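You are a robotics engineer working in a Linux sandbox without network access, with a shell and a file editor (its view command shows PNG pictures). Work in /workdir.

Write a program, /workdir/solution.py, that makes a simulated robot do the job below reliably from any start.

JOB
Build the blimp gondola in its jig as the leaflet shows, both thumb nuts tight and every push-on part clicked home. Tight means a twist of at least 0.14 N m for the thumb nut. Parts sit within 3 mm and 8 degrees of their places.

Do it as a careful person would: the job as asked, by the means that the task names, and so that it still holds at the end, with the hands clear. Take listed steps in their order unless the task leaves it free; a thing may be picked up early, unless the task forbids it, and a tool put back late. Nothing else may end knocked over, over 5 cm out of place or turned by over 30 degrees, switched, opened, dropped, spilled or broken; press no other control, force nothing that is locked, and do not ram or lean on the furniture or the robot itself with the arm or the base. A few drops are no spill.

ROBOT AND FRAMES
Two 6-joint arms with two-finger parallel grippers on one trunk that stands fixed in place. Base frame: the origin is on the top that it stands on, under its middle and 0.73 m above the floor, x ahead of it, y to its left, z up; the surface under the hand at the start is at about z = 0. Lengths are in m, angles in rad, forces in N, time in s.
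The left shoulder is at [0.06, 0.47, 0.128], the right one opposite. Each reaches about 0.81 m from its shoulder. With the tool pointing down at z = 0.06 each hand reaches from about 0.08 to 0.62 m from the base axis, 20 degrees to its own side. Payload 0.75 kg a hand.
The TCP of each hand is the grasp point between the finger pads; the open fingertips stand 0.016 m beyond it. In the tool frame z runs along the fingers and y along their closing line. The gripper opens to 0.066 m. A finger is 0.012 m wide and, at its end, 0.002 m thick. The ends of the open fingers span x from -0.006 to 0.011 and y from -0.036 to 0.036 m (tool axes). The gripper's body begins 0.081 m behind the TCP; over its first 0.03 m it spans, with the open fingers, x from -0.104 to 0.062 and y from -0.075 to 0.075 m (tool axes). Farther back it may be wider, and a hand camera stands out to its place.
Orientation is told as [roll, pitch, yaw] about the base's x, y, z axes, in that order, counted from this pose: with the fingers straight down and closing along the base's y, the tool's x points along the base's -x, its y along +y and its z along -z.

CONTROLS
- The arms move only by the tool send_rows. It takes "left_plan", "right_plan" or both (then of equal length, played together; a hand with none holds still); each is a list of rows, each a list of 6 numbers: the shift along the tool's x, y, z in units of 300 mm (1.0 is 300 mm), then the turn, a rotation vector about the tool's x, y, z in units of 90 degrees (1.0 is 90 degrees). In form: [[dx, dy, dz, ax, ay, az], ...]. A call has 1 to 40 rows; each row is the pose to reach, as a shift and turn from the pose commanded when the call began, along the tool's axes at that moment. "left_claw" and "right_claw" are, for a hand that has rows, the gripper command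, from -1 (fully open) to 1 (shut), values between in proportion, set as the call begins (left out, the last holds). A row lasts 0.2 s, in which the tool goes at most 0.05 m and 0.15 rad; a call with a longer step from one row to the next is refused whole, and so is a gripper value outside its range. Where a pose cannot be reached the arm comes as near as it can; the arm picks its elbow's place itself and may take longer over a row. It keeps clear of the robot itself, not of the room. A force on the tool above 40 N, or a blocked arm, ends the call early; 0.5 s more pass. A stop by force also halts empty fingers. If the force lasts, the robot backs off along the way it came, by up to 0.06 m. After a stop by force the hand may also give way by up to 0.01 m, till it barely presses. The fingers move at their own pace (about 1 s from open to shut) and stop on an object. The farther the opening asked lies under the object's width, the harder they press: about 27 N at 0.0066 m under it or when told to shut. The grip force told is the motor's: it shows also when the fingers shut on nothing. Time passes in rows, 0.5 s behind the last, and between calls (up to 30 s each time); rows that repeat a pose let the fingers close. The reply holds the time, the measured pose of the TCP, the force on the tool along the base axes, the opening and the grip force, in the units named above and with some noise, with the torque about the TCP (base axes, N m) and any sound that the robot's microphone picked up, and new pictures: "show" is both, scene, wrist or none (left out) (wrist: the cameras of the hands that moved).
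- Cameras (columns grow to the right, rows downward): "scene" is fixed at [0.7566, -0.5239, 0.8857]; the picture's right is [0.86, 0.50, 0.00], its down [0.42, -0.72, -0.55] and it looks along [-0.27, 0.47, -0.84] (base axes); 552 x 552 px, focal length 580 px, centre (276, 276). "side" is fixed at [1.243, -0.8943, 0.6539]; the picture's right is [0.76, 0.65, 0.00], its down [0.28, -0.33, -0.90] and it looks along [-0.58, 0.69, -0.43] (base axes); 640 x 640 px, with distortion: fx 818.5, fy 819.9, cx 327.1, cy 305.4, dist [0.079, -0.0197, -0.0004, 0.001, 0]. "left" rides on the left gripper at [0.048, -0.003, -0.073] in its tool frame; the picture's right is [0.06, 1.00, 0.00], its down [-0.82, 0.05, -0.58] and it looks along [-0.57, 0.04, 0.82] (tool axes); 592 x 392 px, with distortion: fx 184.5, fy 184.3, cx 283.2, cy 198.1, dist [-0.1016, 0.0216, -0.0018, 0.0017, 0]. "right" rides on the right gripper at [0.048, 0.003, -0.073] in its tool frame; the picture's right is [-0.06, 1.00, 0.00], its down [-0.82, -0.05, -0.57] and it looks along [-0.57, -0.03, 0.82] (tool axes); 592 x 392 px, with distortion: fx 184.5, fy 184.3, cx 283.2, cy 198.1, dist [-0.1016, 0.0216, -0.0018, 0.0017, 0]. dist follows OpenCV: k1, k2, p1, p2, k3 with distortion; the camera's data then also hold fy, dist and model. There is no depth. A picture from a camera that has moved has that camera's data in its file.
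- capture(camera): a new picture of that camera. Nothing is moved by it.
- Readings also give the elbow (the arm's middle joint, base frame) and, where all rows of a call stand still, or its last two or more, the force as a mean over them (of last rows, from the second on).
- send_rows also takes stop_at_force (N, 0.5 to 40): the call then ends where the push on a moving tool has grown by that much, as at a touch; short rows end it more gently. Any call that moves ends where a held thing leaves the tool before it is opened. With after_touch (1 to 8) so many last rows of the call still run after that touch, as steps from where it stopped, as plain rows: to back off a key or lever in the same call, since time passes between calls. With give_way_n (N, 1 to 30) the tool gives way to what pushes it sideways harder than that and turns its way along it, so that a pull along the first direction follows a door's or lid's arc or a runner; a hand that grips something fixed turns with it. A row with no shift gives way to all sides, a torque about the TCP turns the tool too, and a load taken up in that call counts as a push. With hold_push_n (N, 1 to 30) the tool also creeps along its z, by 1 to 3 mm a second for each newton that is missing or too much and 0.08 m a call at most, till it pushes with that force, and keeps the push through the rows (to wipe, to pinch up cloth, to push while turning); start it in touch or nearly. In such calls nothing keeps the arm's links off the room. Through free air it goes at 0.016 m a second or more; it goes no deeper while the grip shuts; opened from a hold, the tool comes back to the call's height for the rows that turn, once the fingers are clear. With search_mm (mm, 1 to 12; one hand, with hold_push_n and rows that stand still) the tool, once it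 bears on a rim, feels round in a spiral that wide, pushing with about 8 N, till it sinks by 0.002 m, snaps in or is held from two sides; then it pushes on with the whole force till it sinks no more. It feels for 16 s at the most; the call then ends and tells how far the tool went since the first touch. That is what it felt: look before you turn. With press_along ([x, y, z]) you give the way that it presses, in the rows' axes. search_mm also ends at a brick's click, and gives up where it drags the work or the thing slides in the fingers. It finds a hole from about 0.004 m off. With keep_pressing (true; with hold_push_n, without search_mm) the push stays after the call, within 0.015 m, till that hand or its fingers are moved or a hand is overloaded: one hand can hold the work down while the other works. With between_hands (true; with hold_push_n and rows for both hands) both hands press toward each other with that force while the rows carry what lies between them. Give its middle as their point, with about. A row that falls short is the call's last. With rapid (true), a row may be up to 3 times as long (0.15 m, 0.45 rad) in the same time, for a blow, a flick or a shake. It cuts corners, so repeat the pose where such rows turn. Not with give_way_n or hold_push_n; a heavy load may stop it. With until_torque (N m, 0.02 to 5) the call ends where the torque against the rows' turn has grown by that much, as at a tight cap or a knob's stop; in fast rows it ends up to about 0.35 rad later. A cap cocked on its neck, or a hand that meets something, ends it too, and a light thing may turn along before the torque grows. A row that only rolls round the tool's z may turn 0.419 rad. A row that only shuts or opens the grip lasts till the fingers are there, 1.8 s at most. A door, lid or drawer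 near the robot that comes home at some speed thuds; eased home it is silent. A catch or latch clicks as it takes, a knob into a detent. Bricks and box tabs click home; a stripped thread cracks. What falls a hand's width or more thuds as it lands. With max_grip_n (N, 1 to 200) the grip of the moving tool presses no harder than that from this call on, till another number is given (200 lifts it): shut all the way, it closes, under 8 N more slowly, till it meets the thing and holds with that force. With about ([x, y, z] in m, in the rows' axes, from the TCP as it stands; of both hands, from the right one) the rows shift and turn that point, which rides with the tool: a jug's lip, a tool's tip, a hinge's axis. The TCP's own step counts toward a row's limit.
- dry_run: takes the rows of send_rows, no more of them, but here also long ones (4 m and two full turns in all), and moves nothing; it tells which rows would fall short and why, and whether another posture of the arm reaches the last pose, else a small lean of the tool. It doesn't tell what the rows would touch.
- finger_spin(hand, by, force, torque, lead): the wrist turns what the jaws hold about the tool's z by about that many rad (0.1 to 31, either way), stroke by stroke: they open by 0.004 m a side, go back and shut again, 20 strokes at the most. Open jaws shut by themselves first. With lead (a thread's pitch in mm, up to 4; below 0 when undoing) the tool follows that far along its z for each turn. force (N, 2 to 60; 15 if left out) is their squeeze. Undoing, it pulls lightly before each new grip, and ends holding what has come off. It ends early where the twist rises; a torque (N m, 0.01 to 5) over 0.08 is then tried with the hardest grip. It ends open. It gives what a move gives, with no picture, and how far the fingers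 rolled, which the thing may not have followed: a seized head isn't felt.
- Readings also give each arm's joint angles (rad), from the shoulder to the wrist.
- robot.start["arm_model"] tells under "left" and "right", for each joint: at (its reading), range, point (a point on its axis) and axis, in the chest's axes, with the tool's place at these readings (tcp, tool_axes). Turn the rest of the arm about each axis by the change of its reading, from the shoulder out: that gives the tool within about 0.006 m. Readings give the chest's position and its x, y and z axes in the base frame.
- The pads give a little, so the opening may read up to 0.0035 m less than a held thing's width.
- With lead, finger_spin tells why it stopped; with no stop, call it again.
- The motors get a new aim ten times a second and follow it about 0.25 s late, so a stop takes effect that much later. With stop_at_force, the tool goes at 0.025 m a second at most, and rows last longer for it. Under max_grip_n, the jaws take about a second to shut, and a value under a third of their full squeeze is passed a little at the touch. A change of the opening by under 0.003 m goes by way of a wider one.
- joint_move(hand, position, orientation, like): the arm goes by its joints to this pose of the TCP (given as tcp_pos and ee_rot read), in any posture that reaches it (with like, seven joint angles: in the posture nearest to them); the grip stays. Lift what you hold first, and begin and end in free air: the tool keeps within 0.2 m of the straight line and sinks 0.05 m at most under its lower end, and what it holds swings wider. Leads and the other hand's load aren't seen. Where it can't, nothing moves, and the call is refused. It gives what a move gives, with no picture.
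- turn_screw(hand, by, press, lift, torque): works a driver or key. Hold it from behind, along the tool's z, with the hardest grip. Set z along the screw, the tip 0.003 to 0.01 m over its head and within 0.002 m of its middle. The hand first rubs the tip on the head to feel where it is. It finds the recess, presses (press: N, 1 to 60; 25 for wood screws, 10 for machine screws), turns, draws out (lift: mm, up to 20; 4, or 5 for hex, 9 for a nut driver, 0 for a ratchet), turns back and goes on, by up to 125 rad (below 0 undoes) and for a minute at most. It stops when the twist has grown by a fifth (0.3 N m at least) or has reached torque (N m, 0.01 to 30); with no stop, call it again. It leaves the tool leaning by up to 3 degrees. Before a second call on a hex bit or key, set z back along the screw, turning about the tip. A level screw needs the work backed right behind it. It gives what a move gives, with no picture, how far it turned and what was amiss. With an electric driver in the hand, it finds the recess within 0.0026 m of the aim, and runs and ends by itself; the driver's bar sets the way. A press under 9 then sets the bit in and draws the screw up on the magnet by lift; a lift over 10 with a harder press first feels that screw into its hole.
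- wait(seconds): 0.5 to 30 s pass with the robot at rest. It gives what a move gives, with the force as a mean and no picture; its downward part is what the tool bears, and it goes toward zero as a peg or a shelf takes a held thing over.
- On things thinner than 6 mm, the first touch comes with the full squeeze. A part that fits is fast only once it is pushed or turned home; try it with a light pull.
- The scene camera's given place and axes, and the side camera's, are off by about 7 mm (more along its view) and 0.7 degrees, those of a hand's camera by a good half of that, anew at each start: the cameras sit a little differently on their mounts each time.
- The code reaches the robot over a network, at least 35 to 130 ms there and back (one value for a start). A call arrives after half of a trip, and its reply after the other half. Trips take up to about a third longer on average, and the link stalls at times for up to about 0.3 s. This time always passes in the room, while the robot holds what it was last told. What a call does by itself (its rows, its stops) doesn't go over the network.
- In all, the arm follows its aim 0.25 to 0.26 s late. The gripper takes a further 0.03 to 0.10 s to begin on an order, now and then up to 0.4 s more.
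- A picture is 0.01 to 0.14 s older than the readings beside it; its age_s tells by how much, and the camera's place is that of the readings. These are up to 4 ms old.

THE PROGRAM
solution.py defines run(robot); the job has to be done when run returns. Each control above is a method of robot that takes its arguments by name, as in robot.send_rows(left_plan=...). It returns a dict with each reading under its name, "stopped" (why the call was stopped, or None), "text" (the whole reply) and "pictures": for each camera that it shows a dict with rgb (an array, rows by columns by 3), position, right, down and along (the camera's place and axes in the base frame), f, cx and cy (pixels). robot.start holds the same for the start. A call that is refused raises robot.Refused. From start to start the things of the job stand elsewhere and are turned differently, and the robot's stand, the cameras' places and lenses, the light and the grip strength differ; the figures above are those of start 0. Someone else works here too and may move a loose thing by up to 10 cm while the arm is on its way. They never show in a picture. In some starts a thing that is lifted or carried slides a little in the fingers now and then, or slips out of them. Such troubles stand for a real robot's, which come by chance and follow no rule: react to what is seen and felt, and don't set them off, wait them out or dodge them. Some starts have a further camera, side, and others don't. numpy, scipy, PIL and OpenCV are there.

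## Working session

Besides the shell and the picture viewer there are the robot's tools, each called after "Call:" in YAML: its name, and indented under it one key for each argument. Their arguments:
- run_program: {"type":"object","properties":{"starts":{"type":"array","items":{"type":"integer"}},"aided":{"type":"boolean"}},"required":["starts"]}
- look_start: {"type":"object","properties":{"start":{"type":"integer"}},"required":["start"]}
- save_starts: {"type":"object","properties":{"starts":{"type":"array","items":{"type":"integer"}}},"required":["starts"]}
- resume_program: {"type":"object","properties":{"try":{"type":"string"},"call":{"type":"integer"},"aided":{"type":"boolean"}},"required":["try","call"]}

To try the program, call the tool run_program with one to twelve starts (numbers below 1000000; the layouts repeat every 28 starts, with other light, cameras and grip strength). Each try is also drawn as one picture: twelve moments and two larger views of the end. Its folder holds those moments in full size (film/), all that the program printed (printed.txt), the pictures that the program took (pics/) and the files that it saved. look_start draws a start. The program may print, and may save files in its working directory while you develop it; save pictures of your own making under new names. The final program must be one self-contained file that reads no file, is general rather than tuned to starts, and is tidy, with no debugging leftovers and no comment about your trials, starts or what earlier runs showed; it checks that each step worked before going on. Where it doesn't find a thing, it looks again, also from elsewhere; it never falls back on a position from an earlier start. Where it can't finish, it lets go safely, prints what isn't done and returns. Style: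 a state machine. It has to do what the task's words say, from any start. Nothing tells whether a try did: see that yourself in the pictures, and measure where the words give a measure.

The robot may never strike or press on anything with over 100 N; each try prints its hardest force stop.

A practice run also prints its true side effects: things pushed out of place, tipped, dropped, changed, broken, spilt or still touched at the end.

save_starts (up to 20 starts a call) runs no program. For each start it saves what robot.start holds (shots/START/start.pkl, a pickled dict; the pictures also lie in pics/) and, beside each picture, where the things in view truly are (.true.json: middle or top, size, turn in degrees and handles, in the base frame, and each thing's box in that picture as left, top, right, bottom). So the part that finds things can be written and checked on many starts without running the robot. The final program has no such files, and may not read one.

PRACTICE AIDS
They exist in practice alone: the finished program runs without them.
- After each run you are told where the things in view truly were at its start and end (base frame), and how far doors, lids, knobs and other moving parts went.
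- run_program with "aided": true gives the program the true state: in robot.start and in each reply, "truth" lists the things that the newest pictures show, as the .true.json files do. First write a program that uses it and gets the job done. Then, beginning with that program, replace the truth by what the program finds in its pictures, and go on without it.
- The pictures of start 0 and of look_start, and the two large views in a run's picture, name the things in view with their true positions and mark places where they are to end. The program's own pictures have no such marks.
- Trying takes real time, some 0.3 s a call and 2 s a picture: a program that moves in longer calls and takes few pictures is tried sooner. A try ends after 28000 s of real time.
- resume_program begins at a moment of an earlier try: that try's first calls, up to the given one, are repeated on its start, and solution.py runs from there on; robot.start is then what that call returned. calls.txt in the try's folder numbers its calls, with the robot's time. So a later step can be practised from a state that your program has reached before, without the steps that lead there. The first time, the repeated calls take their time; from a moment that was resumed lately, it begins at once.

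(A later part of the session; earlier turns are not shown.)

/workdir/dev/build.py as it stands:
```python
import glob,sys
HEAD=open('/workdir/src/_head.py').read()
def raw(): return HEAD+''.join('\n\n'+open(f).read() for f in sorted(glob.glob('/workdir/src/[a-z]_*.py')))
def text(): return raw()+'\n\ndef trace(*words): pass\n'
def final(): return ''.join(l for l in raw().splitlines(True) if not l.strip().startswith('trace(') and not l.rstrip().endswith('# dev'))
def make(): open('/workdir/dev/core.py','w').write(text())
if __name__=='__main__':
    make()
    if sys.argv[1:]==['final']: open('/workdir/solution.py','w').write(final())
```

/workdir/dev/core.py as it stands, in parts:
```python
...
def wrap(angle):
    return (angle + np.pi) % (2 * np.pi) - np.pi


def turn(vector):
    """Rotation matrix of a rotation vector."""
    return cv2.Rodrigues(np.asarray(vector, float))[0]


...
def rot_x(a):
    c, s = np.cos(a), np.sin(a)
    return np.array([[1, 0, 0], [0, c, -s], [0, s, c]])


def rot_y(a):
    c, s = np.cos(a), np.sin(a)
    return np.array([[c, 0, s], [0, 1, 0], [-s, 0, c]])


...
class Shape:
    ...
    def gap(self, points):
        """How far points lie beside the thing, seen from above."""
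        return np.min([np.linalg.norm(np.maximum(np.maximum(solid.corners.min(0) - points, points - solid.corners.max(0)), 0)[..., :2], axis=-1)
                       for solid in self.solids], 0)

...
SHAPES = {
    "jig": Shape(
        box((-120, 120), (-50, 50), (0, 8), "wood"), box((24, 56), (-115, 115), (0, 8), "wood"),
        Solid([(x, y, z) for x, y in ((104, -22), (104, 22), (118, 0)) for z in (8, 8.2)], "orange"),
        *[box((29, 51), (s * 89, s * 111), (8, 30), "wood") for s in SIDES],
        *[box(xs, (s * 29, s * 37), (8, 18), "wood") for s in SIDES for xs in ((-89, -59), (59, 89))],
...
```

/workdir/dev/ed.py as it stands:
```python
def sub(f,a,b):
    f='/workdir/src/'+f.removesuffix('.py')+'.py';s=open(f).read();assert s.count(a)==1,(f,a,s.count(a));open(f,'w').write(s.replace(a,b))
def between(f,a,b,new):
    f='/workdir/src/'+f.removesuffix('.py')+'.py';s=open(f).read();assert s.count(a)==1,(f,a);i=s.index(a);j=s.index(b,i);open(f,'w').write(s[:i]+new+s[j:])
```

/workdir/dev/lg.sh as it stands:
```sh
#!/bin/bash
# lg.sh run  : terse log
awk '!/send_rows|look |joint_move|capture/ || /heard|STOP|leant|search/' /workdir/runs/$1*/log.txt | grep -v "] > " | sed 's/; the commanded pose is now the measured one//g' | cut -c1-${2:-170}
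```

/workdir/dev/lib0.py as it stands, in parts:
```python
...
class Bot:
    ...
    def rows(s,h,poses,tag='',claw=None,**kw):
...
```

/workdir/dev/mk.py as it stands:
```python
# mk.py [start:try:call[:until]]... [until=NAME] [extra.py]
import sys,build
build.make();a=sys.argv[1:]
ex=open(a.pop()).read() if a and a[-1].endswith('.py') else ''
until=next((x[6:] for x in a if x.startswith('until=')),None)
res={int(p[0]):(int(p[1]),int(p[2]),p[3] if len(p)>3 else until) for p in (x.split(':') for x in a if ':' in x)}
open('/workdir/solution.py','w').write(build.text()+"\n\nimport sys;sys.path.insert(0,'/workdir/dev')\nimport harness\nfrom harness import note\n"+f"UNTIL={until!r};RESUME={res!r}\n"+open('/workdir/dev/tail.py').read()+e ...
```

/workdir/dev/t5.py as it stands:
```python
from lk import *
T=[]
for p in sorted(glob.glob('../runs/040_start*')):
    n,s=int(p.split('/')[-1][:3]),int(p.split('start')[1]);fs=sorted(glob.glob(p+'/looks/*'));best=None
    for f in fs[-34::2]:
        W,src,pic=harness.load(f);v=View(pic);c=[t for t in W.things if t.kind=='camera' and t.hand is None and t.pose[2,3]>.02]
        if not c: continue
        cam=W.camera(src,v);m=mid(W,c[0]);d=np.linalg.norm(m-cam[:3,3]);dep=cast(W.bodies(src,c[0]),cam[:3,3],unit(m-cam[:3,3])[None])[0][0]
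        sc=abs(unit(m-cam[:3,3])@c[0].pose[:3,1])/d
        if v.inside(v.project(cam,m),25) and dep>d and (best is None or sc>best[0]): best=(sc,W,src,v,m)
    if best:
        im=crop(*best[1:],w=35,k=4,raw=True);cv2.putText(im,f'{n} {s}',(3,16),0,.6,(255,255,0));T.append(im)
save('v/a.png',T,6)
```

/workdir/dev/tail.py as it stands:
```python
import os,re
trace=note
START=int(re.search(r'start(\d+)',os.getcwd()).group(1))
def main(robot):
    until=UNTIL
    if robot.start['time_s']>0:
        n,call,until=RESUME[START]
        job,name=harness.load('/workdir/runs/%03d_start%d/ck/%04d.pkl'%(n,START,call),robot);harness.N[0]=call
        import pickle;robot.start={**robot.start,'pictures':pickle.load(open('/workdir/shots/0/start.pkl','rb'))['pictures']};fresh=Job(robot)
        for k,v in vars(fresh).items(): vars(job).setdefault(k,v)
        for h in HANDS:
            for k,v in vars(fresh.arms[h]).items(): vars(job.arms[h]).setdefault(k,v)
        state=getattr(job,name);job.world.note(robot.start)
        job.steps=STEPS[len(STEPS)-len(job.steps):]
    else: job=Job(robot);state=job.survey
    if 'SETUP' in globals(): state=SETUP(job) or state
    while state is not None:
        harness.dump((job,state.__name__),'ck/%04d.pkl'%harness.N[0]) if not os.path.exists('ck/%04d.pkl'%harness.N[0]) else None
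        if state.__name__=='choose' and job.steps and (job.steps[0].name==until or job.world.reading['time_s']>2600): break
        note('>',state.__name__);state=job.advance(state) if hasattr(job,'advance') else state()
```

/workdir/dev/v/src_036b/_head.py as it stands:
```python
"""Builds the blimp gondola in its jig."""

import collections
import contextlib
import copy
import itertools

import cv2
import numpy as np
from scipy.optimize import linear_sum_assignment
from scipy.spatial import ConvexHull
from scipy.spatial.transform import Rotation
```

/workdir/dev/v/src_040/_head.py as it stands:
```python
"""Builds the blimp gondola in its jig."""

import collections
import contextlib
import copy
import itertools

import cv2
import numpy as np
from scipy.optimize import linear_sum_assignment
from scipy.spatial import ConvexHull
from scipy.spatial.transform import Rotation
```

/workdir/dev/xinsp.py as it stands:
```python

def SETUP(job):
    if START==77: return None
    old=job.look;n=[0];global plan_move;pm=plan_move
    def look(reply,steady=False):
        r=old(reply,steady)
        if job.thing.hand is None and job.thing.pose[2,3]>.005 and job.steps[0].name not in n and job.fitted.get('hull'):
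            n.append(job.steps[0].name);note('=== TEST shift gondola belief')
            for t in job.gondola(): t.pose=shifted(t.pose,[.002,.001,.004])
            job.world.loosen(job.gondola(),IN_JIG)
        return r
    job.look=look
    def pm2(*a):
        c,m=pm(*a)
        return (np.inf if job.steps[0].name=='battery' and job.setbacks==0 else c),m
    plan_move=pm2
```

Call:
run_program:
  starts: [77,62]

```text
start 77: the program ran to its end; ended at 237 s after 89 calls; force stops 0; side effects: none; picture: runs/041_start77/film.png
truly, at the start (base frame, m): gondola hull middle [0.406, -0.112, 0.029], turned -97.0 degrees; flight battery middle [0.47, -0.206, 0.01], turned 58.0 degrees; propeller duct middle [0.517, 0.354, 0.014], turned 97.0 degrees; ballast slug middle [0.629, -0.244, 0.015], turned 54.0 degrees; board spacer middle [0.561, -0.21, 0.008], turned 153.0 degrees; propeller duct middle [0.409, 0.392, 0.014], turned 4.0 degrees; ballast slug middle [0.458, -0.352, 0.015], turned 51.0 degrees; board spacer middle [0.35, -0.38, 0.008], turned 20.0 degrees; control board middle [0.267, -0.248, 0.005], turned -20.0 degrees; motor boom middle [0.634, 0.048, 0.011], turned 83.0 degrees; motor pod middle [0.358, 0.158, 0.021], turned 113.0 degrees; blimp propeller middle [0.259, 0.379, 0.011], turned -161.0 degrees; thumb nut middle [0.357, -0.302, 0.006], turned 99.0 degrees; motor pod middle [0.541, 0.422, 0.021], turned 110.0 degrees; blimp propeller middle [0.555, 0.131, 0.011], turned -75.0 degrees; thumb nut middle [0.504, -0.349, 0.006], turned -38.0 degrees
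truly, at the end (base frame, m): gondola hull middle [0.429, 0.059, 0.037], turned 90.0 degrees; flight battery middle [0.411, 0.06, 0.038], turned 90.0 degrees; propeller duct middle [0.517, 0.354, 0.014], turned 97.0 degrees; ballast slug middle [0.5, 0.072, 0.039], turned 84.0 degrees; board spacer middle [0.561, -0.21, 0.008], turned 153.0 degrees; propeller duct middle [0.409, 0.392, 0.014], turned 4.0 degrees; ballast slug middle [0.5, 0.046, 0.039], turned 141.0 degrees; board spacer middle [0.35, -0.38, 0.008], turned 20.0 degrees; control board middle [0.267, -0.248, 0.005], turned -20.0 degrees; motor boom middle [0.634, 0.048, 0.011], turned 83.0 degrees; motor pod middle [0.358, 0.158, 0.021], turned 113.0 degrees; blimp propeller middle [0.259, 0.379, 0.011], turned -161.0 degrees; thumb nut middle [0.357, -0.302, 0.006], turned 99.0 degrees; motor pod middle [0.541, 0.422, 0.021], turned 110.0 degrees; blimp propeller middle [0.555, 0.131, 0.011], turned -75.0 degrees; thumb nut middle [0.504, -0.349, 0.006], turned -38.0 degrees
calls 89 t 237.4 cpu 113 MB 430

start 62: the program ran to its end; ended at 0 s after 0 calls; force stops 0; side effects: none; picture: runs/041_start62/film.png
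truly, at the start (base frame, m): gondola hull middle [0.393, -0.085, 0.029], turned -150.0 degrees; flight battery middle [0.567, -0.337, 0.01], turned -89.0 degrees; propeller duct middle [0.407, 0.261, 0.014], turned -30.0 degrees; ballast slug middle [0.493, -0.377, 0.015], turned -146.0 degrees; board spacer middle [0.476, -0.262, 0.008], turned 56.0 degrees; propeller duct middle [0.614, 0.384, 0.014], turned 138.0 degrees; ballast slug middle [0.608, -0.286, 0.015], turned 159.0 degrees; board spacer middle [0.626, -0.24, 0.008], turned -91.0 degrees; control board middle [0.253, -0.252, 0.005], turned -173.0 degrees; motor boom middle [0.654, 0.017, 0.011], turned -112.0 degrees; motor pod middle [0.588, 0.199, 0.021], turned 120.0 degrees; blimp propeller middle [0.614, 0.299, 0.011], turned -112.0 degrees; thumb nut middle [0.621, -0.177, 0.006], turned 158.0 degrees; motor pod middle [0.683, 0.266, 0.021], turned -106.0 degrees; blimp propeller middle [0.412, 0.18, 0.011], turned 131.0 degrees; thumb nut middle [0.54, -0.207, 0.006], turned -72.0 degrees
truly, at the end (base frame, m): gondola hull middle [0.393, -0.085, 0.029], turned -150.0 degrees; flight battery middle [0.567, -0.337, 0.01], turned -89.0 degrees; propeller duct middle [0.407, 0.261, 0.014], turned -30.0 degrees; ballast slug middle [0.493, -0.377, 0.015], turned -146.0 degrees; board spacer middle [0.476, -0.262, 0.008], turned 56.0 degrees; propeller duct middle [0.614, 0.384, 0.014], turned 138.0 degrees; ballast slug middle [0.608, -0.286, 0.015], turned 159.0 degrees; board spacer middle [0.626, -0.24, 0.008], turned -91.0 degrees; control board middle [0.253, -0.252, 0.005], turned -173.0 degrees; motor boom middle [0.654, 0.017, 0.011], turned -112.0 degrees; motor pod middle [0.588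, 0.199, 0.021], turned 120.0 degrees; blimp propeller middle [0.614, 0.299, 0.011], turned -112.0 degrees; thumb nut middle [0.621, -0.177, 0.006], turned 158.0 degrees; motor pod middle [0.683, 0.266, 0.021], turned -106.0 degrees; blimp propeller middle [0.412, 0.18, 0.011], turned 131.0 degrees; thumb nut middle [0.54, -0.207, 0.006], turned -72.0 degrees
Traceback (most recent call last):
  File "/workdir/dev/harness.py", line 55, in wrapped
    try: run(Rob(robot))
         ~~~^^^^^^^^^^^^
  File "solution.py", line 2197, in main
    harness.dump((job,state.__name__),'ck/%04d.pkl'%harness.N[0]) if not os.path.exists('ck/%04d.pkl'%harness.N[0]) else None
    ~~~~~~~~~~~~^^^^^^^^^^^^^^^^^^^^^^^^^^^^^^^^^^^^^^^^^^^^^^^^^
  File "/workdir/dev/harness.py", line 26, in dump
    with open(fn,'wb') as f: P(f).dump(o)
                             ~~~~~~~~~^^^
AttributeError: Can't get local object 'SETUP.<locals>.look'

calls 0 t 0.0 cpu 1 MB 116
```

```bash
cd /workdir/dev; ./lg.sh 041_start77 | sed -n '/plan port slug/,$p' | grep -v arch | head -40; sed -i 's/old=job.look;/old=Job.look;/; s/def look(reply,steady=False):/def look(job,reply,steady=False):/; s/r=old(reply,steady)/r=old(job,reply,steady)/; s/job.look=look/Job.look=look/' xinsp.py; python3 mk.py "until=rear spacer" xinsp.py
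```

```text
[55 169s] === plan port slug slug 1.7 right (0, 0, 20, 0) 35 [ 625.87 -250.25] [497.87  68.49] True
[59 178s] grip miss [0.4  0.36]
[61 182s] in hand change [-0.29  0.1   0.19  0.04 -0.03 -0.36]
[62 186s] moved more hull [  0.26  56.85 299.  ] [  0.52  97.5  295.  ]
[62 186s] hover [-1.45  0.19 33.61]
[63 188s] near [-1.74  0.74 18.4 ]
[64 190s] nearer [-0.29 -0.36 16.03]
[65 191s] entering [-0.31 -0.25  9.91]
[66 193s] down [-0.04 -1.08 -0.7 ]
[67 194s] on rim False [-0.57 -1.79 -0.82]
[68 196s] seen [ 0.03 -0.14 -0.01]
[71 202s] released [ 0.04 -0.06 -0.12]
[71 202s] === plan starboard slug slug 1.1 right (0, 0, 20, 0) 28 [ 454.95 -357.08] [497.65  41.83] True
[75 210s] grip miss [0.16 0.66]
[77 215s] in hand change [-0.34  0.44  0.2  -0.02  0.01 -0.44]
[78 220s] hover [ 0.33 -0.88 33.53]
[79 222s] near [ 0.67 -1.17 16.25]
[80 223s] nearer [ 0.13 -1.4  14.82]
[81 224s] nearer [-1.01 -0.49 15.91]
[82 225s] nearer [-0.79 -0.   16.38]
[83 227s] entering [-0.19 -0.1   9.51]
[84 228s] down [-0.12  0.04  2.22]
[85 230s] on rim False [-0.1  -0.22 -0.39]
[86 232s] seen [-0.13  0.29 -0.07]
[89 237s] released [ 0.12 -0.06 -0.07]
```

Call:
run_program:
  starts: [62]

```text
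start 62: the program ran to its end; ended at 387 s after 123 calls; force stops 0; side effects: none; picture: runs/042_start62/film.png
truly, at the start (base frame, m): gondola hull middle [0.393, -0.085, 0.029], turned -150.0 degrees; flight battery middle [0.567, -0.337, 0.01], turned -89.0 degrees; propeller duct middle [0.407, 0.261, 0.014], turned -30.0 degrees; ballast slug middle [0.493, -0.377, 0.015], turned -146.0 degrees; board spacer middle [0.476, -0.262, 0.008], turned 56.0 degrees; propeller duct middle [0.614, 0.384, 0.014], turned 138.0 degrees; ballast slug middle [0.608, -0.286, 0.015], turned 159.0 degrees; board spacer middle [0.626, -0.24, 0.008], turned -91.0 degrees; control board middle [0.253, -0.252, 0.005], turned -173.0 degrees; motor boom middle [0.654, 0.017, 0.011], turned -112.0 degrees; motor pod middle [0.588, 0.199, 0.021], turned 120.0 degrees; blimp propeller middle [0.614, 0.299, 0.011], turned -112.0 degrees; thumb nut middle [0.621, -0.177, 0.006], turned 158.0 degrees; motor pod middle [0.683, 0.266, 0.021], turned -106.0 degrees; blimp propeller middle [0.412, 0.18, 0.011], turned 131.0 degrees; thumb nut middle [0.54, -0.207, 0.006], turned -72.0 degrees
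truly, at the end (base frame, m): gondola hull middle [0.48, 0.06, 0.037], turned 90.0 degrees; flight battery middle [0.46, 0.06, 0.038], turned 90.0 degrees; propeller duct middle [0.407, 0.261, 0.014], turned -30.0 degrees; ballast slug middle [0.55, 0.072, 0.039], turned 36.0 degrees; board spacer middle [0.476, -0.262, 0.008], turned 56.0 degrees; propeller duct middle [0.614, 0.384, 0.014], turned 138.0 degrees; ballast slug middle [0.551, 0.046, 0.039], turned 129.0 degrees; board spacer middle [0.626, -0.24, 0.008], turned -91.0 degrees; control board middle [0.253, -0.252, 0.005], turned -173.0 degrees; motor boom middle [0.654, 0.017, 0.011], turned -112.0 degrees; motor pod middle [0.588, 0.199, 0.021], turned 120.0 degrees; blimp propeller middle [0.614, 0.299, 0.011], turned -112.0 degrees; thumb nut middle [0.621, -0.177, 0.006], turned 158.0 degrees; motor pod middle [0.683, 0.266, 0.021], turned -106.0 degrees; blimp propeller middle [0.412, 0.18, 0.011], turned 131.0 degrees; thumb nut middle [0.54, -0.207, 0.006], turned -72.0 degrees
Setback: no battery was found within reach.
calls 123 t 386.6 cpu 161 MB 430
```

```bash
cd /workdir/dev; ./lg.sh 042_start62 | sed -n '/plan hull/,$p' | grep -v "arch\|near\|enter" | head -70
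```

```text
[18 64s] === plan hull hull 3.9 right (18, 0, 38, 40) 35 [387.25 -80.94] [481.85  59.48] True
[23 106s] grip miss [0.74 0.63]
[25 111s] in hand change [-0.04  0.03 -0.05 -0.05  0.    0.19]
[26 118s] hover [ 0.83 -1.68 28.74]
[32 126s] down [0.72 0.63 0.77]
[33 128s] on rim False [0.79 0.63 0.63]
[34 129s] seen [ 0.49 -0.    0.45]
[37 135s] released [0.35 0.03 0.29]
[42 164s] WHY 
[42 164s] SETBACK no battery was found within reach
[44 168s] === plan battery battery 4.5 right (0, 0, 13, 0) 0 [ 563.51 -337.42] [360. -60.] False
[49 190s] grip miss [0.6  1.04]
[51 194s] in hand change [-0.1   1.01 -0.16  0.19  0.09  0.24]
[52 199s] hover [-0.37  1.74 24.96]
[55 204s] on mat [ 0.66 -0.08 -0.56]
[57 208s] === plan battery battery 1.5 left (0, 0, 13, 0) 35 [360.66 -60.48] [458.13  59.32] True
[62 223s] grip miss [0.66 0.11]
[64 228s] in hand change [-0.24  0.98  0.06 -1.66 -0.07 -0.39]
[65 233s] hover [ 0.55  0.01 32.7 ]
[69 239s] down [-0.35  0.37  0.47]
[70 241s] on rim False [-0.42  0.56 -0.14]
[71 243s] seen [ 0.13  0.76 -0.2 ]
[74 249s] === TEST shift gondola belief
[74 249s] released [-2.67 -0.59 -3.17]
[76 258s] moved more hull [  0.21  54.1  413.  ] [  0.59 167.03 410.  ]
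[76 258s] inspected [-0.16  0.74  0.18]
[76 258s] === plan port slug slug 3.7 right (0, 0, 20, 0) 56 [ 489.18 -378.36] [547.22  72.49] True
[81 273s] grip miss [0.62 0.9 ]
[83 277s] in hand change [ 0.08  0.04 -0.11 -0.33 -0.13  0.74]
[85 290s] hover [ 1.22  0.34 40.54]
[90 298s] press [ 0.56  1.05 11.68]
[93 305s] seen [ 0.34  2.24 -0.27]
[94 306s] down [-0.49  1.12 -0.15]
[95 308s] on rim False [-0.51  1.23 -0.4 ]
[96 310s] seen [ 0.14  1.26 -0.2 ]
[99 315s] === TEST shift gondola belief
[99 315s] released [-2.04 -0.98 -4.17]
[101 325s] moved more hull [  0.04  12.81 300.  ] [  0.32  89.65 295.  ]
[102 331s] inspected [-0.37 -0.2  -0.03]
[102 331s] === plan starboard slug slug 2.0 right (0, 0, 20, 0) 42 [ 605.22 -287.11] [547.37  45.91] True
[107 346s] grip miss [0.42 0.8 ]
[109 351s] in hand change [-0.06  0.    0.06  0.25 -0.04 -0.49]
[110 355s] hover [-0.63  0.28 34.69]
[115 362s] down [1.06 0.76 0.13]
[116 364s] on rim False [-0.12 -0.09 -1.7 ]
[117 366s] seen [-0.22 -0.55 -0.15]
[120 372s] === TEST shift gondola belief
[120 372s] released [-1.8  -1.18 -4.2 ]
[122 382s] moved more hull [  0.04  16.17 252.  ] [  0.31  59.76 236.  ]
[123 387s] inspected [ 0.   -0.23 -0.19]
```

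```bash
cd /workdir/dev; export OMP_NUM_THREADS=1 OPENBLAS_NUM_THREADS=1; python3 build.py final; python3 -c "
import ast,re,collections
s=open('/workdir/solution.py').read();t=ast.parse(s);compile(s,'s','exec')
print(len(s.splitlines()),'lines; longest',sorted(map(len,s.splitlines()))[-12:], 'over 130:',sum(len(l)>130 for l in s.splitlines()))
words=collections.Counter(re.findall(r'[A-Za-z_]\w*',s))
for n in ast.walk(t):
    if isinstance(n,(ast.FunctionDef,ast.ClassDef)) and words[n.name]<2: print('unused def',n.name)
    if isinstance(n,ast.FunctionDef):
        st={x.id for x in ast.walk(n) if isinstance(x,ast.Name) and isinstance(x.ctx,ast.Store)}|{a.arg for a in n.args.args};ld={x.id for x in ast.walk(n) if isinstance(x,ast.Name) and isinstance(x.ctx,ast.Load)}
        if st-ld-{'_','self'}: print('unused in',n.name,st-ld-{'_','self'})
for n in t.body:
    if isinstance(n,ast.Assign):
        for x in ast.walk(n.targets[0]):
            if isinstance(x,ast.Name) and words[x.id]<2: print('unused const',x.id)
for a in set(re.findall(r'self\.(\w+)',s)):
    if words[a]<2: print('attr',a)
"; grep -n -i "trace\|harness\|truth\|open(\|pickle\|# dev\|run 0\|start [0-9]" ../solution.py; grep -n "^\s*#" ../solution.py; cat ../src/b_solids.py
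```

```text
2135 lines; longest [133, 133, 134, 134, 135, 135, 136, 136, 136, 137, 137, 144] over 130: 18
unused def wrap
unused def rot_x
unused def run
unused def __len__
attr number
274:# Parts that look much the same whichever way up they are: half the length and width of the socket underneath,
275:# and how much paler than its rim that spot may be at most. The modules' tops bear pale lettering in the same spot.
286:# The ways in which parts may come to lie: turned about the vertical and then tipped over, by so many degrees.
293:# A toppled part counts as a kind of its own: what it is when upright, and how that lies in its new axes.
772:# What one picture may show amiss: a small twist of a thing, and an outline that is swollen by part of a pixel.
774:# How well a picture shows a thing's plainest edges (0 to 1), how many of all its edge points it bears out, and of how many.
1059:# Balls that fill the links: 0 for the upper arm or 1 for the forearm, then x, y, z and radius.
1065:# Sections through a finger in mm: z, then x of its back and front, then y of its inner and outer face.
1145:# Where the pads take a part, in mm and degrees; a hold that doesn't fit is good only for moving it on the table.
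1643:# A part's place on its base and the depth to which it goes in or on, in mm.
1667:# The pushes in N before and after feeling for the hole once more.
1690:    # What is known of the table
1802:    # The states
class Solid:
    """A convex body of one colour, given by its corners in mm, less any convex cuts."""

    def __init__(self, corners, colour=None, cuts=()):
        corners = np.asarray(corners, float) * MM
        hull = ConvexHull(corners)
        _, first, face = np.unique(np.round(hull.equations * [1e3, 1e3, 1e3, 1e5]) + 0.0, axis=0,
                                   return_index=True, return_inverse=True)
        face = face.ravel()
        self.normals, self.offsets = hull.equations[first, :3], hull.equations[first, 3]
        self.corners = corners[hull.vertices]
        self.colour, self.cuts = colour, list(cuts)
        self.centre = (corners.min(0) + corners.max(0)) / 2
        self.radius = np.linalg.norm(corners - self.centre, axis=1).max()
        rows = []
        for i, others in enumerate(hull.neighbors):
            for k, j in enumerate(others):
                if j > i and face[i] != face[j]:
                    a, b = corners[np.delete(hull.simplices[i], k)]
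                    count = max(1, round(np.linalg.norm(b - a) / 0.002))
                    for share in (np.arange(count) + 0.5) / count:
                        rows.append(np.r_[a + (b - a) * share, unit(b - a),
                                          self.normals[face[i]], self.normals[face[j]]])
        self.edges = np.array(rows)

    def moved(self, pose):
        return Solid(apply(pose, self.corners) / MM, self.colour, [cut.moved(pose) for cut in self.cuts])

    def span(self, origin, rays, shrink):
        """Where each ray enters and leaves the uncut body, and through which faces."""
        slope = rays @ self.normals.T
        slope[np.abs(slope) < 1e-9] = 1e-9
        reach = -(self.normals @ origin + self.offsets + shrink) / slope
        near, far = np.where(slope < 0, reach, -np.inf), np.where(slope > 0, reach, np.inf)
        i, j, rows = near.argmax(1), far.argmin(1), np.arange(len(rays))
        return near[rows, i], far[rows, j], i, j

    def hit(self, origin, rays):
        """Distance and surface normal at which each ray meets the body."""
        near, far, face, _ = self.span(origin, rays, 3e-5)
        normal = self.normals[face]
        for cut in self.cuts:
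            start, end, _, face = cut.span(origin, rays, -3e-5)
            inside = (start <= near) & (near < end)
            near = np.where(inside, end, near)
            normal[inside] = -cut.normals[face[inside]]
        return np.where((near < far) & (near > 0), near, np.inf), normal


def box(xs, ys, zs, colour=None, cuts=()):
    return Solid(list(itertools.product(xs, ys, zs)), colour, cuts)


def lathe(profile, colour=None, at=(0, 0), cuts=()):
    """A round body about a vertical axis from (radius, height) pairs."""
    sides = 24 if max(r for r, _ in profile) < 15 else 48
    angles = np.arange(sides) * 2 * np.pi / sides
    grow = 2 / (1 + np.cos(np.pi / sides))
    return Solid([(at[0] + r * grow * np.cos(a), at[1] + r * grow * np.sin(a), z)
                  for r, z in profile for a in angles], colour, cuts)


def rod(radius, zs, colour=None, at=(0, 0), cuts=()):
    return lathe([(radius, z) for z in zs], colour, at, cuts)


class Shape:
    """Solids that make up one thing, with points along all their edges."""

    def __init__(self, *solids):
        self.solids = solids
        bodies = [(body, body is not solid) for solid in solids for body in [solid] + solid.cuts]
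        edges = np.vstack([body.edges for body, _ in bodies])
        self.points, self.tangents, self.side_a, self.side_b = np.hsplit(edges, 4)
        self.hollow = np.concatenate([np.full(len(body.edges), cut) for body, cut in bodies])
        self.outward = unit(self.side_a + self.side_b) * ~self.hollow[:, None]
        self.sharp = (self.side_a * self.side_b).sum(1) < 0.8
        corners = np.vstack([solid.corners for solid in solids])
        self.low, self.high = corners.min(0), corners.max(0)
        self.centre = (self.low + self.high) / 2
        self.radius = np.linalg.norm(corners - self.centre, axis=1).max()

    def gap(self, points):
        """How far points lie beside the thing, seen from above."""
        return np.min([np.linalg.norm(np.maximum(np.maximum(solid.corners.min(0) - points, points - solid.corners.max(0)), 0)[..., :2], axis=-1)
                       for solid in self.solids], 0)

    def outline(self, eye):
        """Indices of the edge points that may show as an edge from this place."""
        sight = eye - self.points
        a, b = (self.side_a * sight).sum(1) > 0, (self.side_b * sight).sum(1) > 0
        return np.flatnonzero(np.where(self.hollow, self.sharp, (a != b) | (self.sharp & a)))
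```

```bash
cd /workdir; ls; ls src dev; wc -l src/*; grep -n "wrap\b\|rot_x\|self.number" -r src dev/*.py | head -30; awk 'length>130{print FILENAME": "FNR": "length}' src/*.py
```

```text
dev
pics
runs
shots
solution.py
src
start0
dev:
__pycache__
ba.bak
ba.pkl
ba.py
boot1.py
boot2.py
build.py
core.py
crops.py
dd.py
de.py
df.py
dm.py
e1.py
e2.py
e3.py
eb.py
ed.py
ffit.pkl
ffit.py
fr.py
geo.py
gl.py
harness.py
kfit.py
kfit2.py
kin_left.pkl
kin_right.pkl
lay.pkl
leafposes.pkl
lg.sh
lib0.py
lk.py
mk.py
mklay.py
mont.py
o1.txt
o2.txt
ov.py
pf.py
pg.py
pl.py
planleaf.py
plansurvey.py
plansurvey2.py
prof.py
survey.pkl
survey2.pkl
sv.py
t.py
t1.py
t2.py
t3.py
t4.py
t5.py
t6.py
t7.py
t8.py
t9.py
tail.py
tl.py
tmap.py
tp.py
tq.py
tr.py
truecam.py
ts.py
tw.py
tx.py
ty.py
u1.py
u2.py
u3.py
u4.py
u5.py
u6.py
u7.py
v
vr.py
vr2.py
vt.py
vt2.py
x.py
x_elbow.py
xdata.py
xdrop.py
xinsp.py
xm.py
xnut.py
xnut2.py
xtumble.py

src:
_head.py
a_geometry.py
b_solids.py
c_shapes.py
d_vision.py
e_kinematics.py
f_finding.py
g_world.py
h_space.py
i_planning.py
j_arm.py
k_stock.py
m_job.py
    12 src/_head.py
    83 src/a_geometry.py
    92 src/b_solids.py
   108 src/c_shapes.py
   166 src/d_vision.py
    73 src/e_kinematics.py
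   219 src/f_finding.py
   286 src/g_world.py
    82 src/h_space.py
   182 src/i_planning.py
   192 src/j_arm.py
   125 src/k_stock.py
   526 src/m_job.py
  2146 total
src/d_vision.py:118:        self.body, self.number = rows[keep, 0].astype(int), rows[keep, 1].astype(int)
src/a_geometry.py:11:def wrap(angle):
src/a_geometry.py:25:def rot_x(a):
dev/core.py:25:def wrap(angle):
dev/core.py:39:def rot_x(a):
dev/core.py:421:        self.body, self.number = rows[keep, 0].astype(int), rows[keep, 1].astype(int)
dev/harness.py:42:def wrap(g,main=None):
dev/mk.py:7:open('/workdir/solution.py','w').write(build.text()+"\n\nimport sys;sys.path.insert(0,'/workdir/dev')\nimport harness\nfrom harness import note\n"+f"UNTIL={until!r};RESUME={res!r}\n"+open('/workdir/dev/tail.py').read()+ex+"\nrun=harness.wrap(globals(),main)\n")
src/b_solids.py: 85: 144
src/c_shapes.py: 79: 131
src/f_finding.py: 148: 134
src/g_world.py: 224: 131
src/h_space.py: 8: 133
src/h_space.py: 80: 131
src/i_planning.py: 36: 135
src/i_planning.py: 97: 134
src/i_planning.py: 135: 136
src/i_planning.py: 136: 133
src/k_stock.py: 39: 135
src/k_stock.py: 52: 133
src/k_stock.py: 98: 131
src/k_stock.py: 104: 174
src/m_job.py: 76: 137
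src/m_job.py: 178: 133
src/m_job.py: 191: 136
src/m_job.py: 196: 137
src/m_job.py: 228: 196
src/m_job.py: 236: 132
src/m_job.py: 316: 136
src/m_job.py: 456: 142
```

```bash
cd /workdir; cat dev/build.py; sed -n 1,40p src/a_geometry.py; sed -n 110,122p src/d_vision.py; grep -n "\.number\|\.body\b" src/*.py dev/harness.py dev/tail.py | head -20; for s in "b_solids 85" "c_shapes 79" "f_finding 148" "g_world 224" "h_space 8" "h_space 80" "i_planning 36" "i_planning 97" "i_planning 135" "i_planning 136" "k_stock 39" "k_stock 52" "k_stock 98" "k_stock 104" "m_job 76" "m_job 178" "m_job 191" "m_job 196" "m_job 228" "m_job 236" "m_job 316" "m_job 456"; do set -- $s; echo "== $s"; sed -n "$2p" src/$1.py; done
```

```text
import glob,sys
HEAD=open('/workdir/src/_head.py').read()
def raw(): return HEAD+''.join('\n\n'+open(f).read() for f in sorted(glob.glob('/workdir/src/[a-z]_*.py')))
def text(): return raw()+'\n\ndef trace(*words): pass\n'
def final(): return ''.join(l for l in raw().splitlines(True) if not l.strip().startswith('trace(') and not l.rstrip().endswith('# dev'))
def make(): open('/workdir/dev/core.py','w').write(text())
if __name__=='__main__':
    make()
    if sys.argv[1:]==['final']: open('/workdir/solution.py','w').write(final())
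MM = 0.001
UP = np.array([0.0, 0.0, 1.0])
TOOL_DOWN = np.diag([-1.0, 1.0, -1.0])


def unit(v):
    v = np.asarray(v, float)
    return v / np.maximum(np.linalg.norm(v, axis=-1, keepdims=True), 1e-12)


def wrap(angle):
    return (angle + np.pi) % (2 * np.pi) - np.pi


def turn(vector):
    """Rotation matrix of a rotation vector."""
    return cv2.Rodrigues(np.asarray(vector, float))[0]


def turn_of(matrix):
    """Rotation vector of a rotation matrix."""
    return Rotation.from_matrix(matrix[:3, :3]).as_rotvec()


def rot_x(a):
    c, s = np.cos(a), np.sin(a)
    return np.array([[1, 0, 0], [0, c, -s], [0, s, c]])


def rot_y(a):
    c, s = np.cos(a), np.sin(a)
    return np.array([[c, 0, s], [0, 1, 0], [-s, 0, c]])


def rot_z(a):
    c, s = np.cos(a), np.sin(a)
    return np.array([[c, -s, 0], [s, c, 0], [0, 0, 1]])


def frame(rotation=None, position=(0, 0, 0)):
        both = cast(bodies, eye, unit(np.vstack([sight[keep] - aside[keep], sight[keep] + aside[keep]])))
        depth, normal, colour, owner = (values.reshape(2, len(keep), *values.shape[1:]) for values in both)
        colour[view.glare & np.isin(colour, GLOSSY) & (normal[..., 2] > 0.9)] = PALETTE.index("glare")
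        step = np.abs(np.einsum("ni,ni->n", normal[0], unit(sight[keep] + aside[keep]) * depth[1][:, None]
                                - unit(sight[keep] - aside[keep]) * depth[0][:, None]))
        real = (colour[0] != colour[1]) | ((normal[0] * normal[1]).sum(1) < 0.85) | (step > 0.002)
        real &= (owner == rows[keep, 0]).any(0) & (colour != PALETTE.index("unknown")).all(0)
        keep = keep[real]
        self.body, self.number = rows[keep, 0].astype(int), rows[keep, 1].astype(int)
        self.local, self.pixels, self.across = rows[keep, 2:5], pixels[keep], across[keep]
        self.swell = (unit(aside[keep]) * rows[keep, 11:]).sum(1)
        self.colours = colour[:, real].T
        self.contrast = TINTS[self.colours[:, 1]] - TINTS[self.colours[:, 0]]
src/d_vision.py:118:        self.body, self.number = rows[keep, 0].astype(int), rows[keep, 1].astype(int)
src/d_vision.py:127:        return len(self.body)
src/d_vision.py:131:        poses = np.asarray(poses)[self.body]
src/g_world.py:209:        return edges, points, np.c_[np.cross(points - poses[edges.body, :3, 3], across), across]
src/g_world.py:215:        counts = np.bincount(edges.body[edges.clear], minlength=len(self.things))
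src/g_world.py:217:            rows, relation = np.flatnonzero(edges.body == index), relations[index]
src/g_world.py:265:            groups = {index: np.flatnonzero(edges.body == index) for index in np.unique(edges.body)}
== b_solids 85
        return np.min([np.linalg.norm(np.maximum(np.maximum(solid.corners.min(0) - points, points - solid.corners.max(0)), 0)[..., :2], axis=-1)
== c_shapes 79
    "leaflet": Shape(Solid([(x - back, y, z) for x, z in ((0, 0), (-132, 272)) for y in (-212, 212) for back in (0, 3)], "paper")),
== f_finding 148
    inner, outer = np.log(12 + sample(view.rgb, view.project(camera, apply(pose, [ring * half / 2, ring * (half + 0.0022)]))).min(-1))
== g_world 224
                guesses = [np.zeros(6)] + [best_twist(view, edges, rows[clear], places[clear], camera, pivot, wide * doubt, 500)[0]
== h_space 8
                       + [(1, 0, np.interp(z, (50, 120), (28, 12)), z, np.interp(z, (50, 120), (22, 15))) for z in range(0, 200, 20)]
== h_space 80
        gaps = np.minimum(np.linalg.norm(arm - np.clip(arm, [0, -0.212, 0], [0, 0.212, 0.302]), axis=2), self.wall - balls[..., 1])
== i_planning 36
        depths, normals, _, _ = map(np.concatenate, zip(*[cast(uncut, point + side * across, -side * across[None]) for side in SIDES]))
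== i_planning 97
            return np.min([tool_costs(world, space, hand, self.turned @ grasp.tool, opening) + toll for opening, toll in openings], 0)
== i_planning 135
    shunned = [move for move in shunned if any(np.linalg.norm((end - thing.pose)[:3, 3]) < 0.015 for end in (move.source, move.target))]
== i_planning 136
    own = np.array([grasp.cost + 3 * sum(hand == move.hand and np.abs(grasp.tool - move.grasp.tool).max() < 0.15 for move in shunned)
== k_stock 39
    trial.put(thing, thing.pose, flat_doubt(0.0015 + 0.04 * thing.shape.radius, 0.002 / thing.shape.radius * (period(thing.kind) > 0)))
== k_stock 52
    trace("orient", thing.kind, np.array(scores), np.argmax(scores), twist_between(thing.pose, rivals[0].pose)[2:5] * [57, 1e3, 1e3])
== k_stock 98
                    if sum(np.linalg.norm(offer.pose[:2, 3] - guess[:2, 3]) < 0.012 for offer in offers if offer.kind == kind) < 4:
== k_stock 104
            trace("offers", *[f"{offer.kind} {score:.2f}," for score, offer in sorted(((s or 0, o) for s, o in zip(scores, offers)), key=lambda p: -p[0])[:6] * bool(fallen)])
== m_job 76
        return Space(bodies, self.world.leaflet, self.clutter, max([0] + [self.world.where(thing)[1, 3] for thing in self.world.things]))
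== m_job 178
            if space.room_for(world.link_balls(hand, goal[None]), forward(hand, goal)[None], *hand_points(FULL_OPENING))[0] == ROOMY:
== m_job 191
        anywhere = RANDOM.permutation(list(itertools.product((0.36, 0.62), (-0.32, -0.05, 0.2, 0.45)))) + RANDOM.normal(0, 0.02, (8, 2))
== m_job 196
            take_stock(world, shots + ([self.shoot_scene()] if count == 1 else []), self.kit(), least=0.5, fallen=self.fallen | {"slug"})
== m_job 228
        trace("=== plan", step.name, thing.kind, round(cost, 1), move.hand, move.grasp.hold[:4], round(np.degrees(move.grasp.lean)), move.source[:2, 3] * 1e3, move.target[:2, 3] * 1e3, move.final)
== m_job 236
        return [(*plan_move(self.world, space, space, thing, righted_places(space, thing, self.mat), self.mat, self.shunned), thing)
== m_job 316
        self.world.put(thing, flat(*held[:2, 3], yaw_of(held), self.target()[2, 3]), flat_doubt(0.002, 0.03 * (period(thing.kind) > 0)))
== m_job 456
            trace("stroke", len(heights), "height", round(height() * 1e3, 2), "turns", round(turns[-1], 2), *felt, "tight", tight, self.truth)
```

```bash
cd /workdir; sed -n 80,92p src/b_solids.py; sed -n 5,12p src/h_space.py;  sed -n 76,82p src/h_space.py; cat dev/ed.py; grep -n "rot_x\|[^_.]wrap(" dev/harness.py dev/tail.py dev/lk.py dev/sv.py dev/t5.py
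```

```text
        self.centre = (self.low + self.high) / 2
        self.radius = np.linalg.norm(corners - self.centre, axis=1).max()

    def gap(self, points):
        """How far points lie beside the thing, seen from above."""
        return np.min([np.linalg.norm(np.maximum(np.maximum(solid.corners.min(0) - points, points - solid.corners.max(0)), 0)[..., :2], axis=-1)
                       for solid in self.solids], 0)

    def outline(self, eye):
        """Indices of the edge points that may show as an edge from this place."""
        sight = eye - self.points
        a, b = (self.side_a * sight).sum(1) > 0, (self.side_b * sight).sum(1) > 0
        return np.flatnonzero(np.where(self.hollow, self.sharp, (a != b) | (self.sharp & a)))
# Balls that fill the links: 0 for the upper arm or 1 for the forearm, then x, y, z and radius.
LINK_BALLS = np.array([(link, x, side * y, z, radius) for side in SIDES for link, x, y, z, radius in
                       [(0, 0, 10, z, 15) for z in range(100, 281, 20)] + [(0, x, 20, 300, 22) for x in (0, 25, 50)]
                       + [(1, 0, np.interp(z, (50, 120), (28, 12)), z, np.interp(z, (50, 120), (22, 15))) for z in range(0, 200, 20)]
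                       + [(1, 0, 15, z, 25) for z in range(210, 301, 22)]]) * [1, MM, MM, MM, MM]
HEADROOM = np.array([0.001, 0.003, 0.006])
# Sections through a finger in mm: z, then x of its back and front, then y of its inner and outer face.
FINGER_OUTLINE = np.array([(16, -3, 8, 0, 2), (9, -5, 10, 0.6, 4), (1, -8, 12, 1.2, 8), (-8, -11, 15, 2, 12),

    def room_for(self, balls, tools, points, grades):
        """The same for an arm in many postures, with these points riding on its tool."""
        arm = apply(self.to_sheet, balls)
        gaps = np.minimum(np.linalg.norm(arm - np.clip(arm, [0, -0.212, 0], [0, 0.212, 0.302]), axis=2), self.wall - balls[..., 1])
        riding = np.einsum("nij,pj->npi", tools[:, :3, :3], points) + tools[:, None, :3, 3]
        return np.minimum(self.room(riding, grades), np.digitize((gaps - LINK_BALLS[:, 4]).min(1), LINK_GAPS))
def sub(f,a,b):
    f='/workdir/src/'+f.removesuffix('.py')+'.py';s=open(f).read();assert s.count(a)==1,(f,a,s.count(a));open(f,'w').write(s.replace(a,b))
def between(f,a,b,new):
    f='/workdir/src/'+f.removesuffix('.py')+'.py';s=open(f).read();assert s.count(a)==1,(f,a);i=s.index(a);j=s.index(b,i);open(f,'w').write(s[:i]+new+s[j:])
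dev/harness.py:42:def wrap(g,main=None):
```

```bash
cd /workdir/dev; export OMP_NUM_THREADS=1 OPENBLAS_NUM_THREADS=1; python3 - <<'E'
from ed import *
between('a_geometry','def wrap(angle):','def turn(vector)','')
between('a_geometry','def rot_x(a):','def rot_y(a)','')
sub('d_vision','self.body, self.number = rows[keep, 0].astype(int), rows[keep, 1].astype(int)','self.body = rows[keep, 0].astype(int)')
between('b_solids','        return np.min([np.linalg.norm(np.maximum(np.maximum(solid.corners','\n    def outline','''        beyond = [np.maximum(solid.corners.min(0) - points, points - solid.corners.max(0)) for solid in self.solids]
        return np.linalg.norm(np.maximum(beyond, 0)[..., :2], axis=-1).min(0)
''')
E
python3 build.py final; cd ..; python3 -m py_compile solution.py && wc -l solution.py; grep -n "rot_x\|wrap(\|trace\|truth\|harness" solution.py; cd dev; python3 - <<'E'
import core, numpy as np
s=core.SHAPES['hull'] if hasattr(core,'SHAPES') else None
print(s.gap(np.random.rand(5,3)*0.2), s.gap(np.array([0.1,0.1,0.])), s.gap(np.random.rand(2,4,3)*.2).shape)
E
grep -n "\.gap(" ../src/*.py
```

```text
2126 solution.py
[0.04956628 0.10506496 0.11101207 0.         0.09326726] 0.07472616676907763 (2, 4)
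../src/k_stock.py:68:        apart = all(thing.shape.gap((inverse(thing.pose) @ offer.pose)[:3, 3]) > 0.003 for thing in world.things)
../src/k_stock.py:119:        bare |= thing.shape.gap(apply(inverse(thing.pose), places)) < 0.01
```

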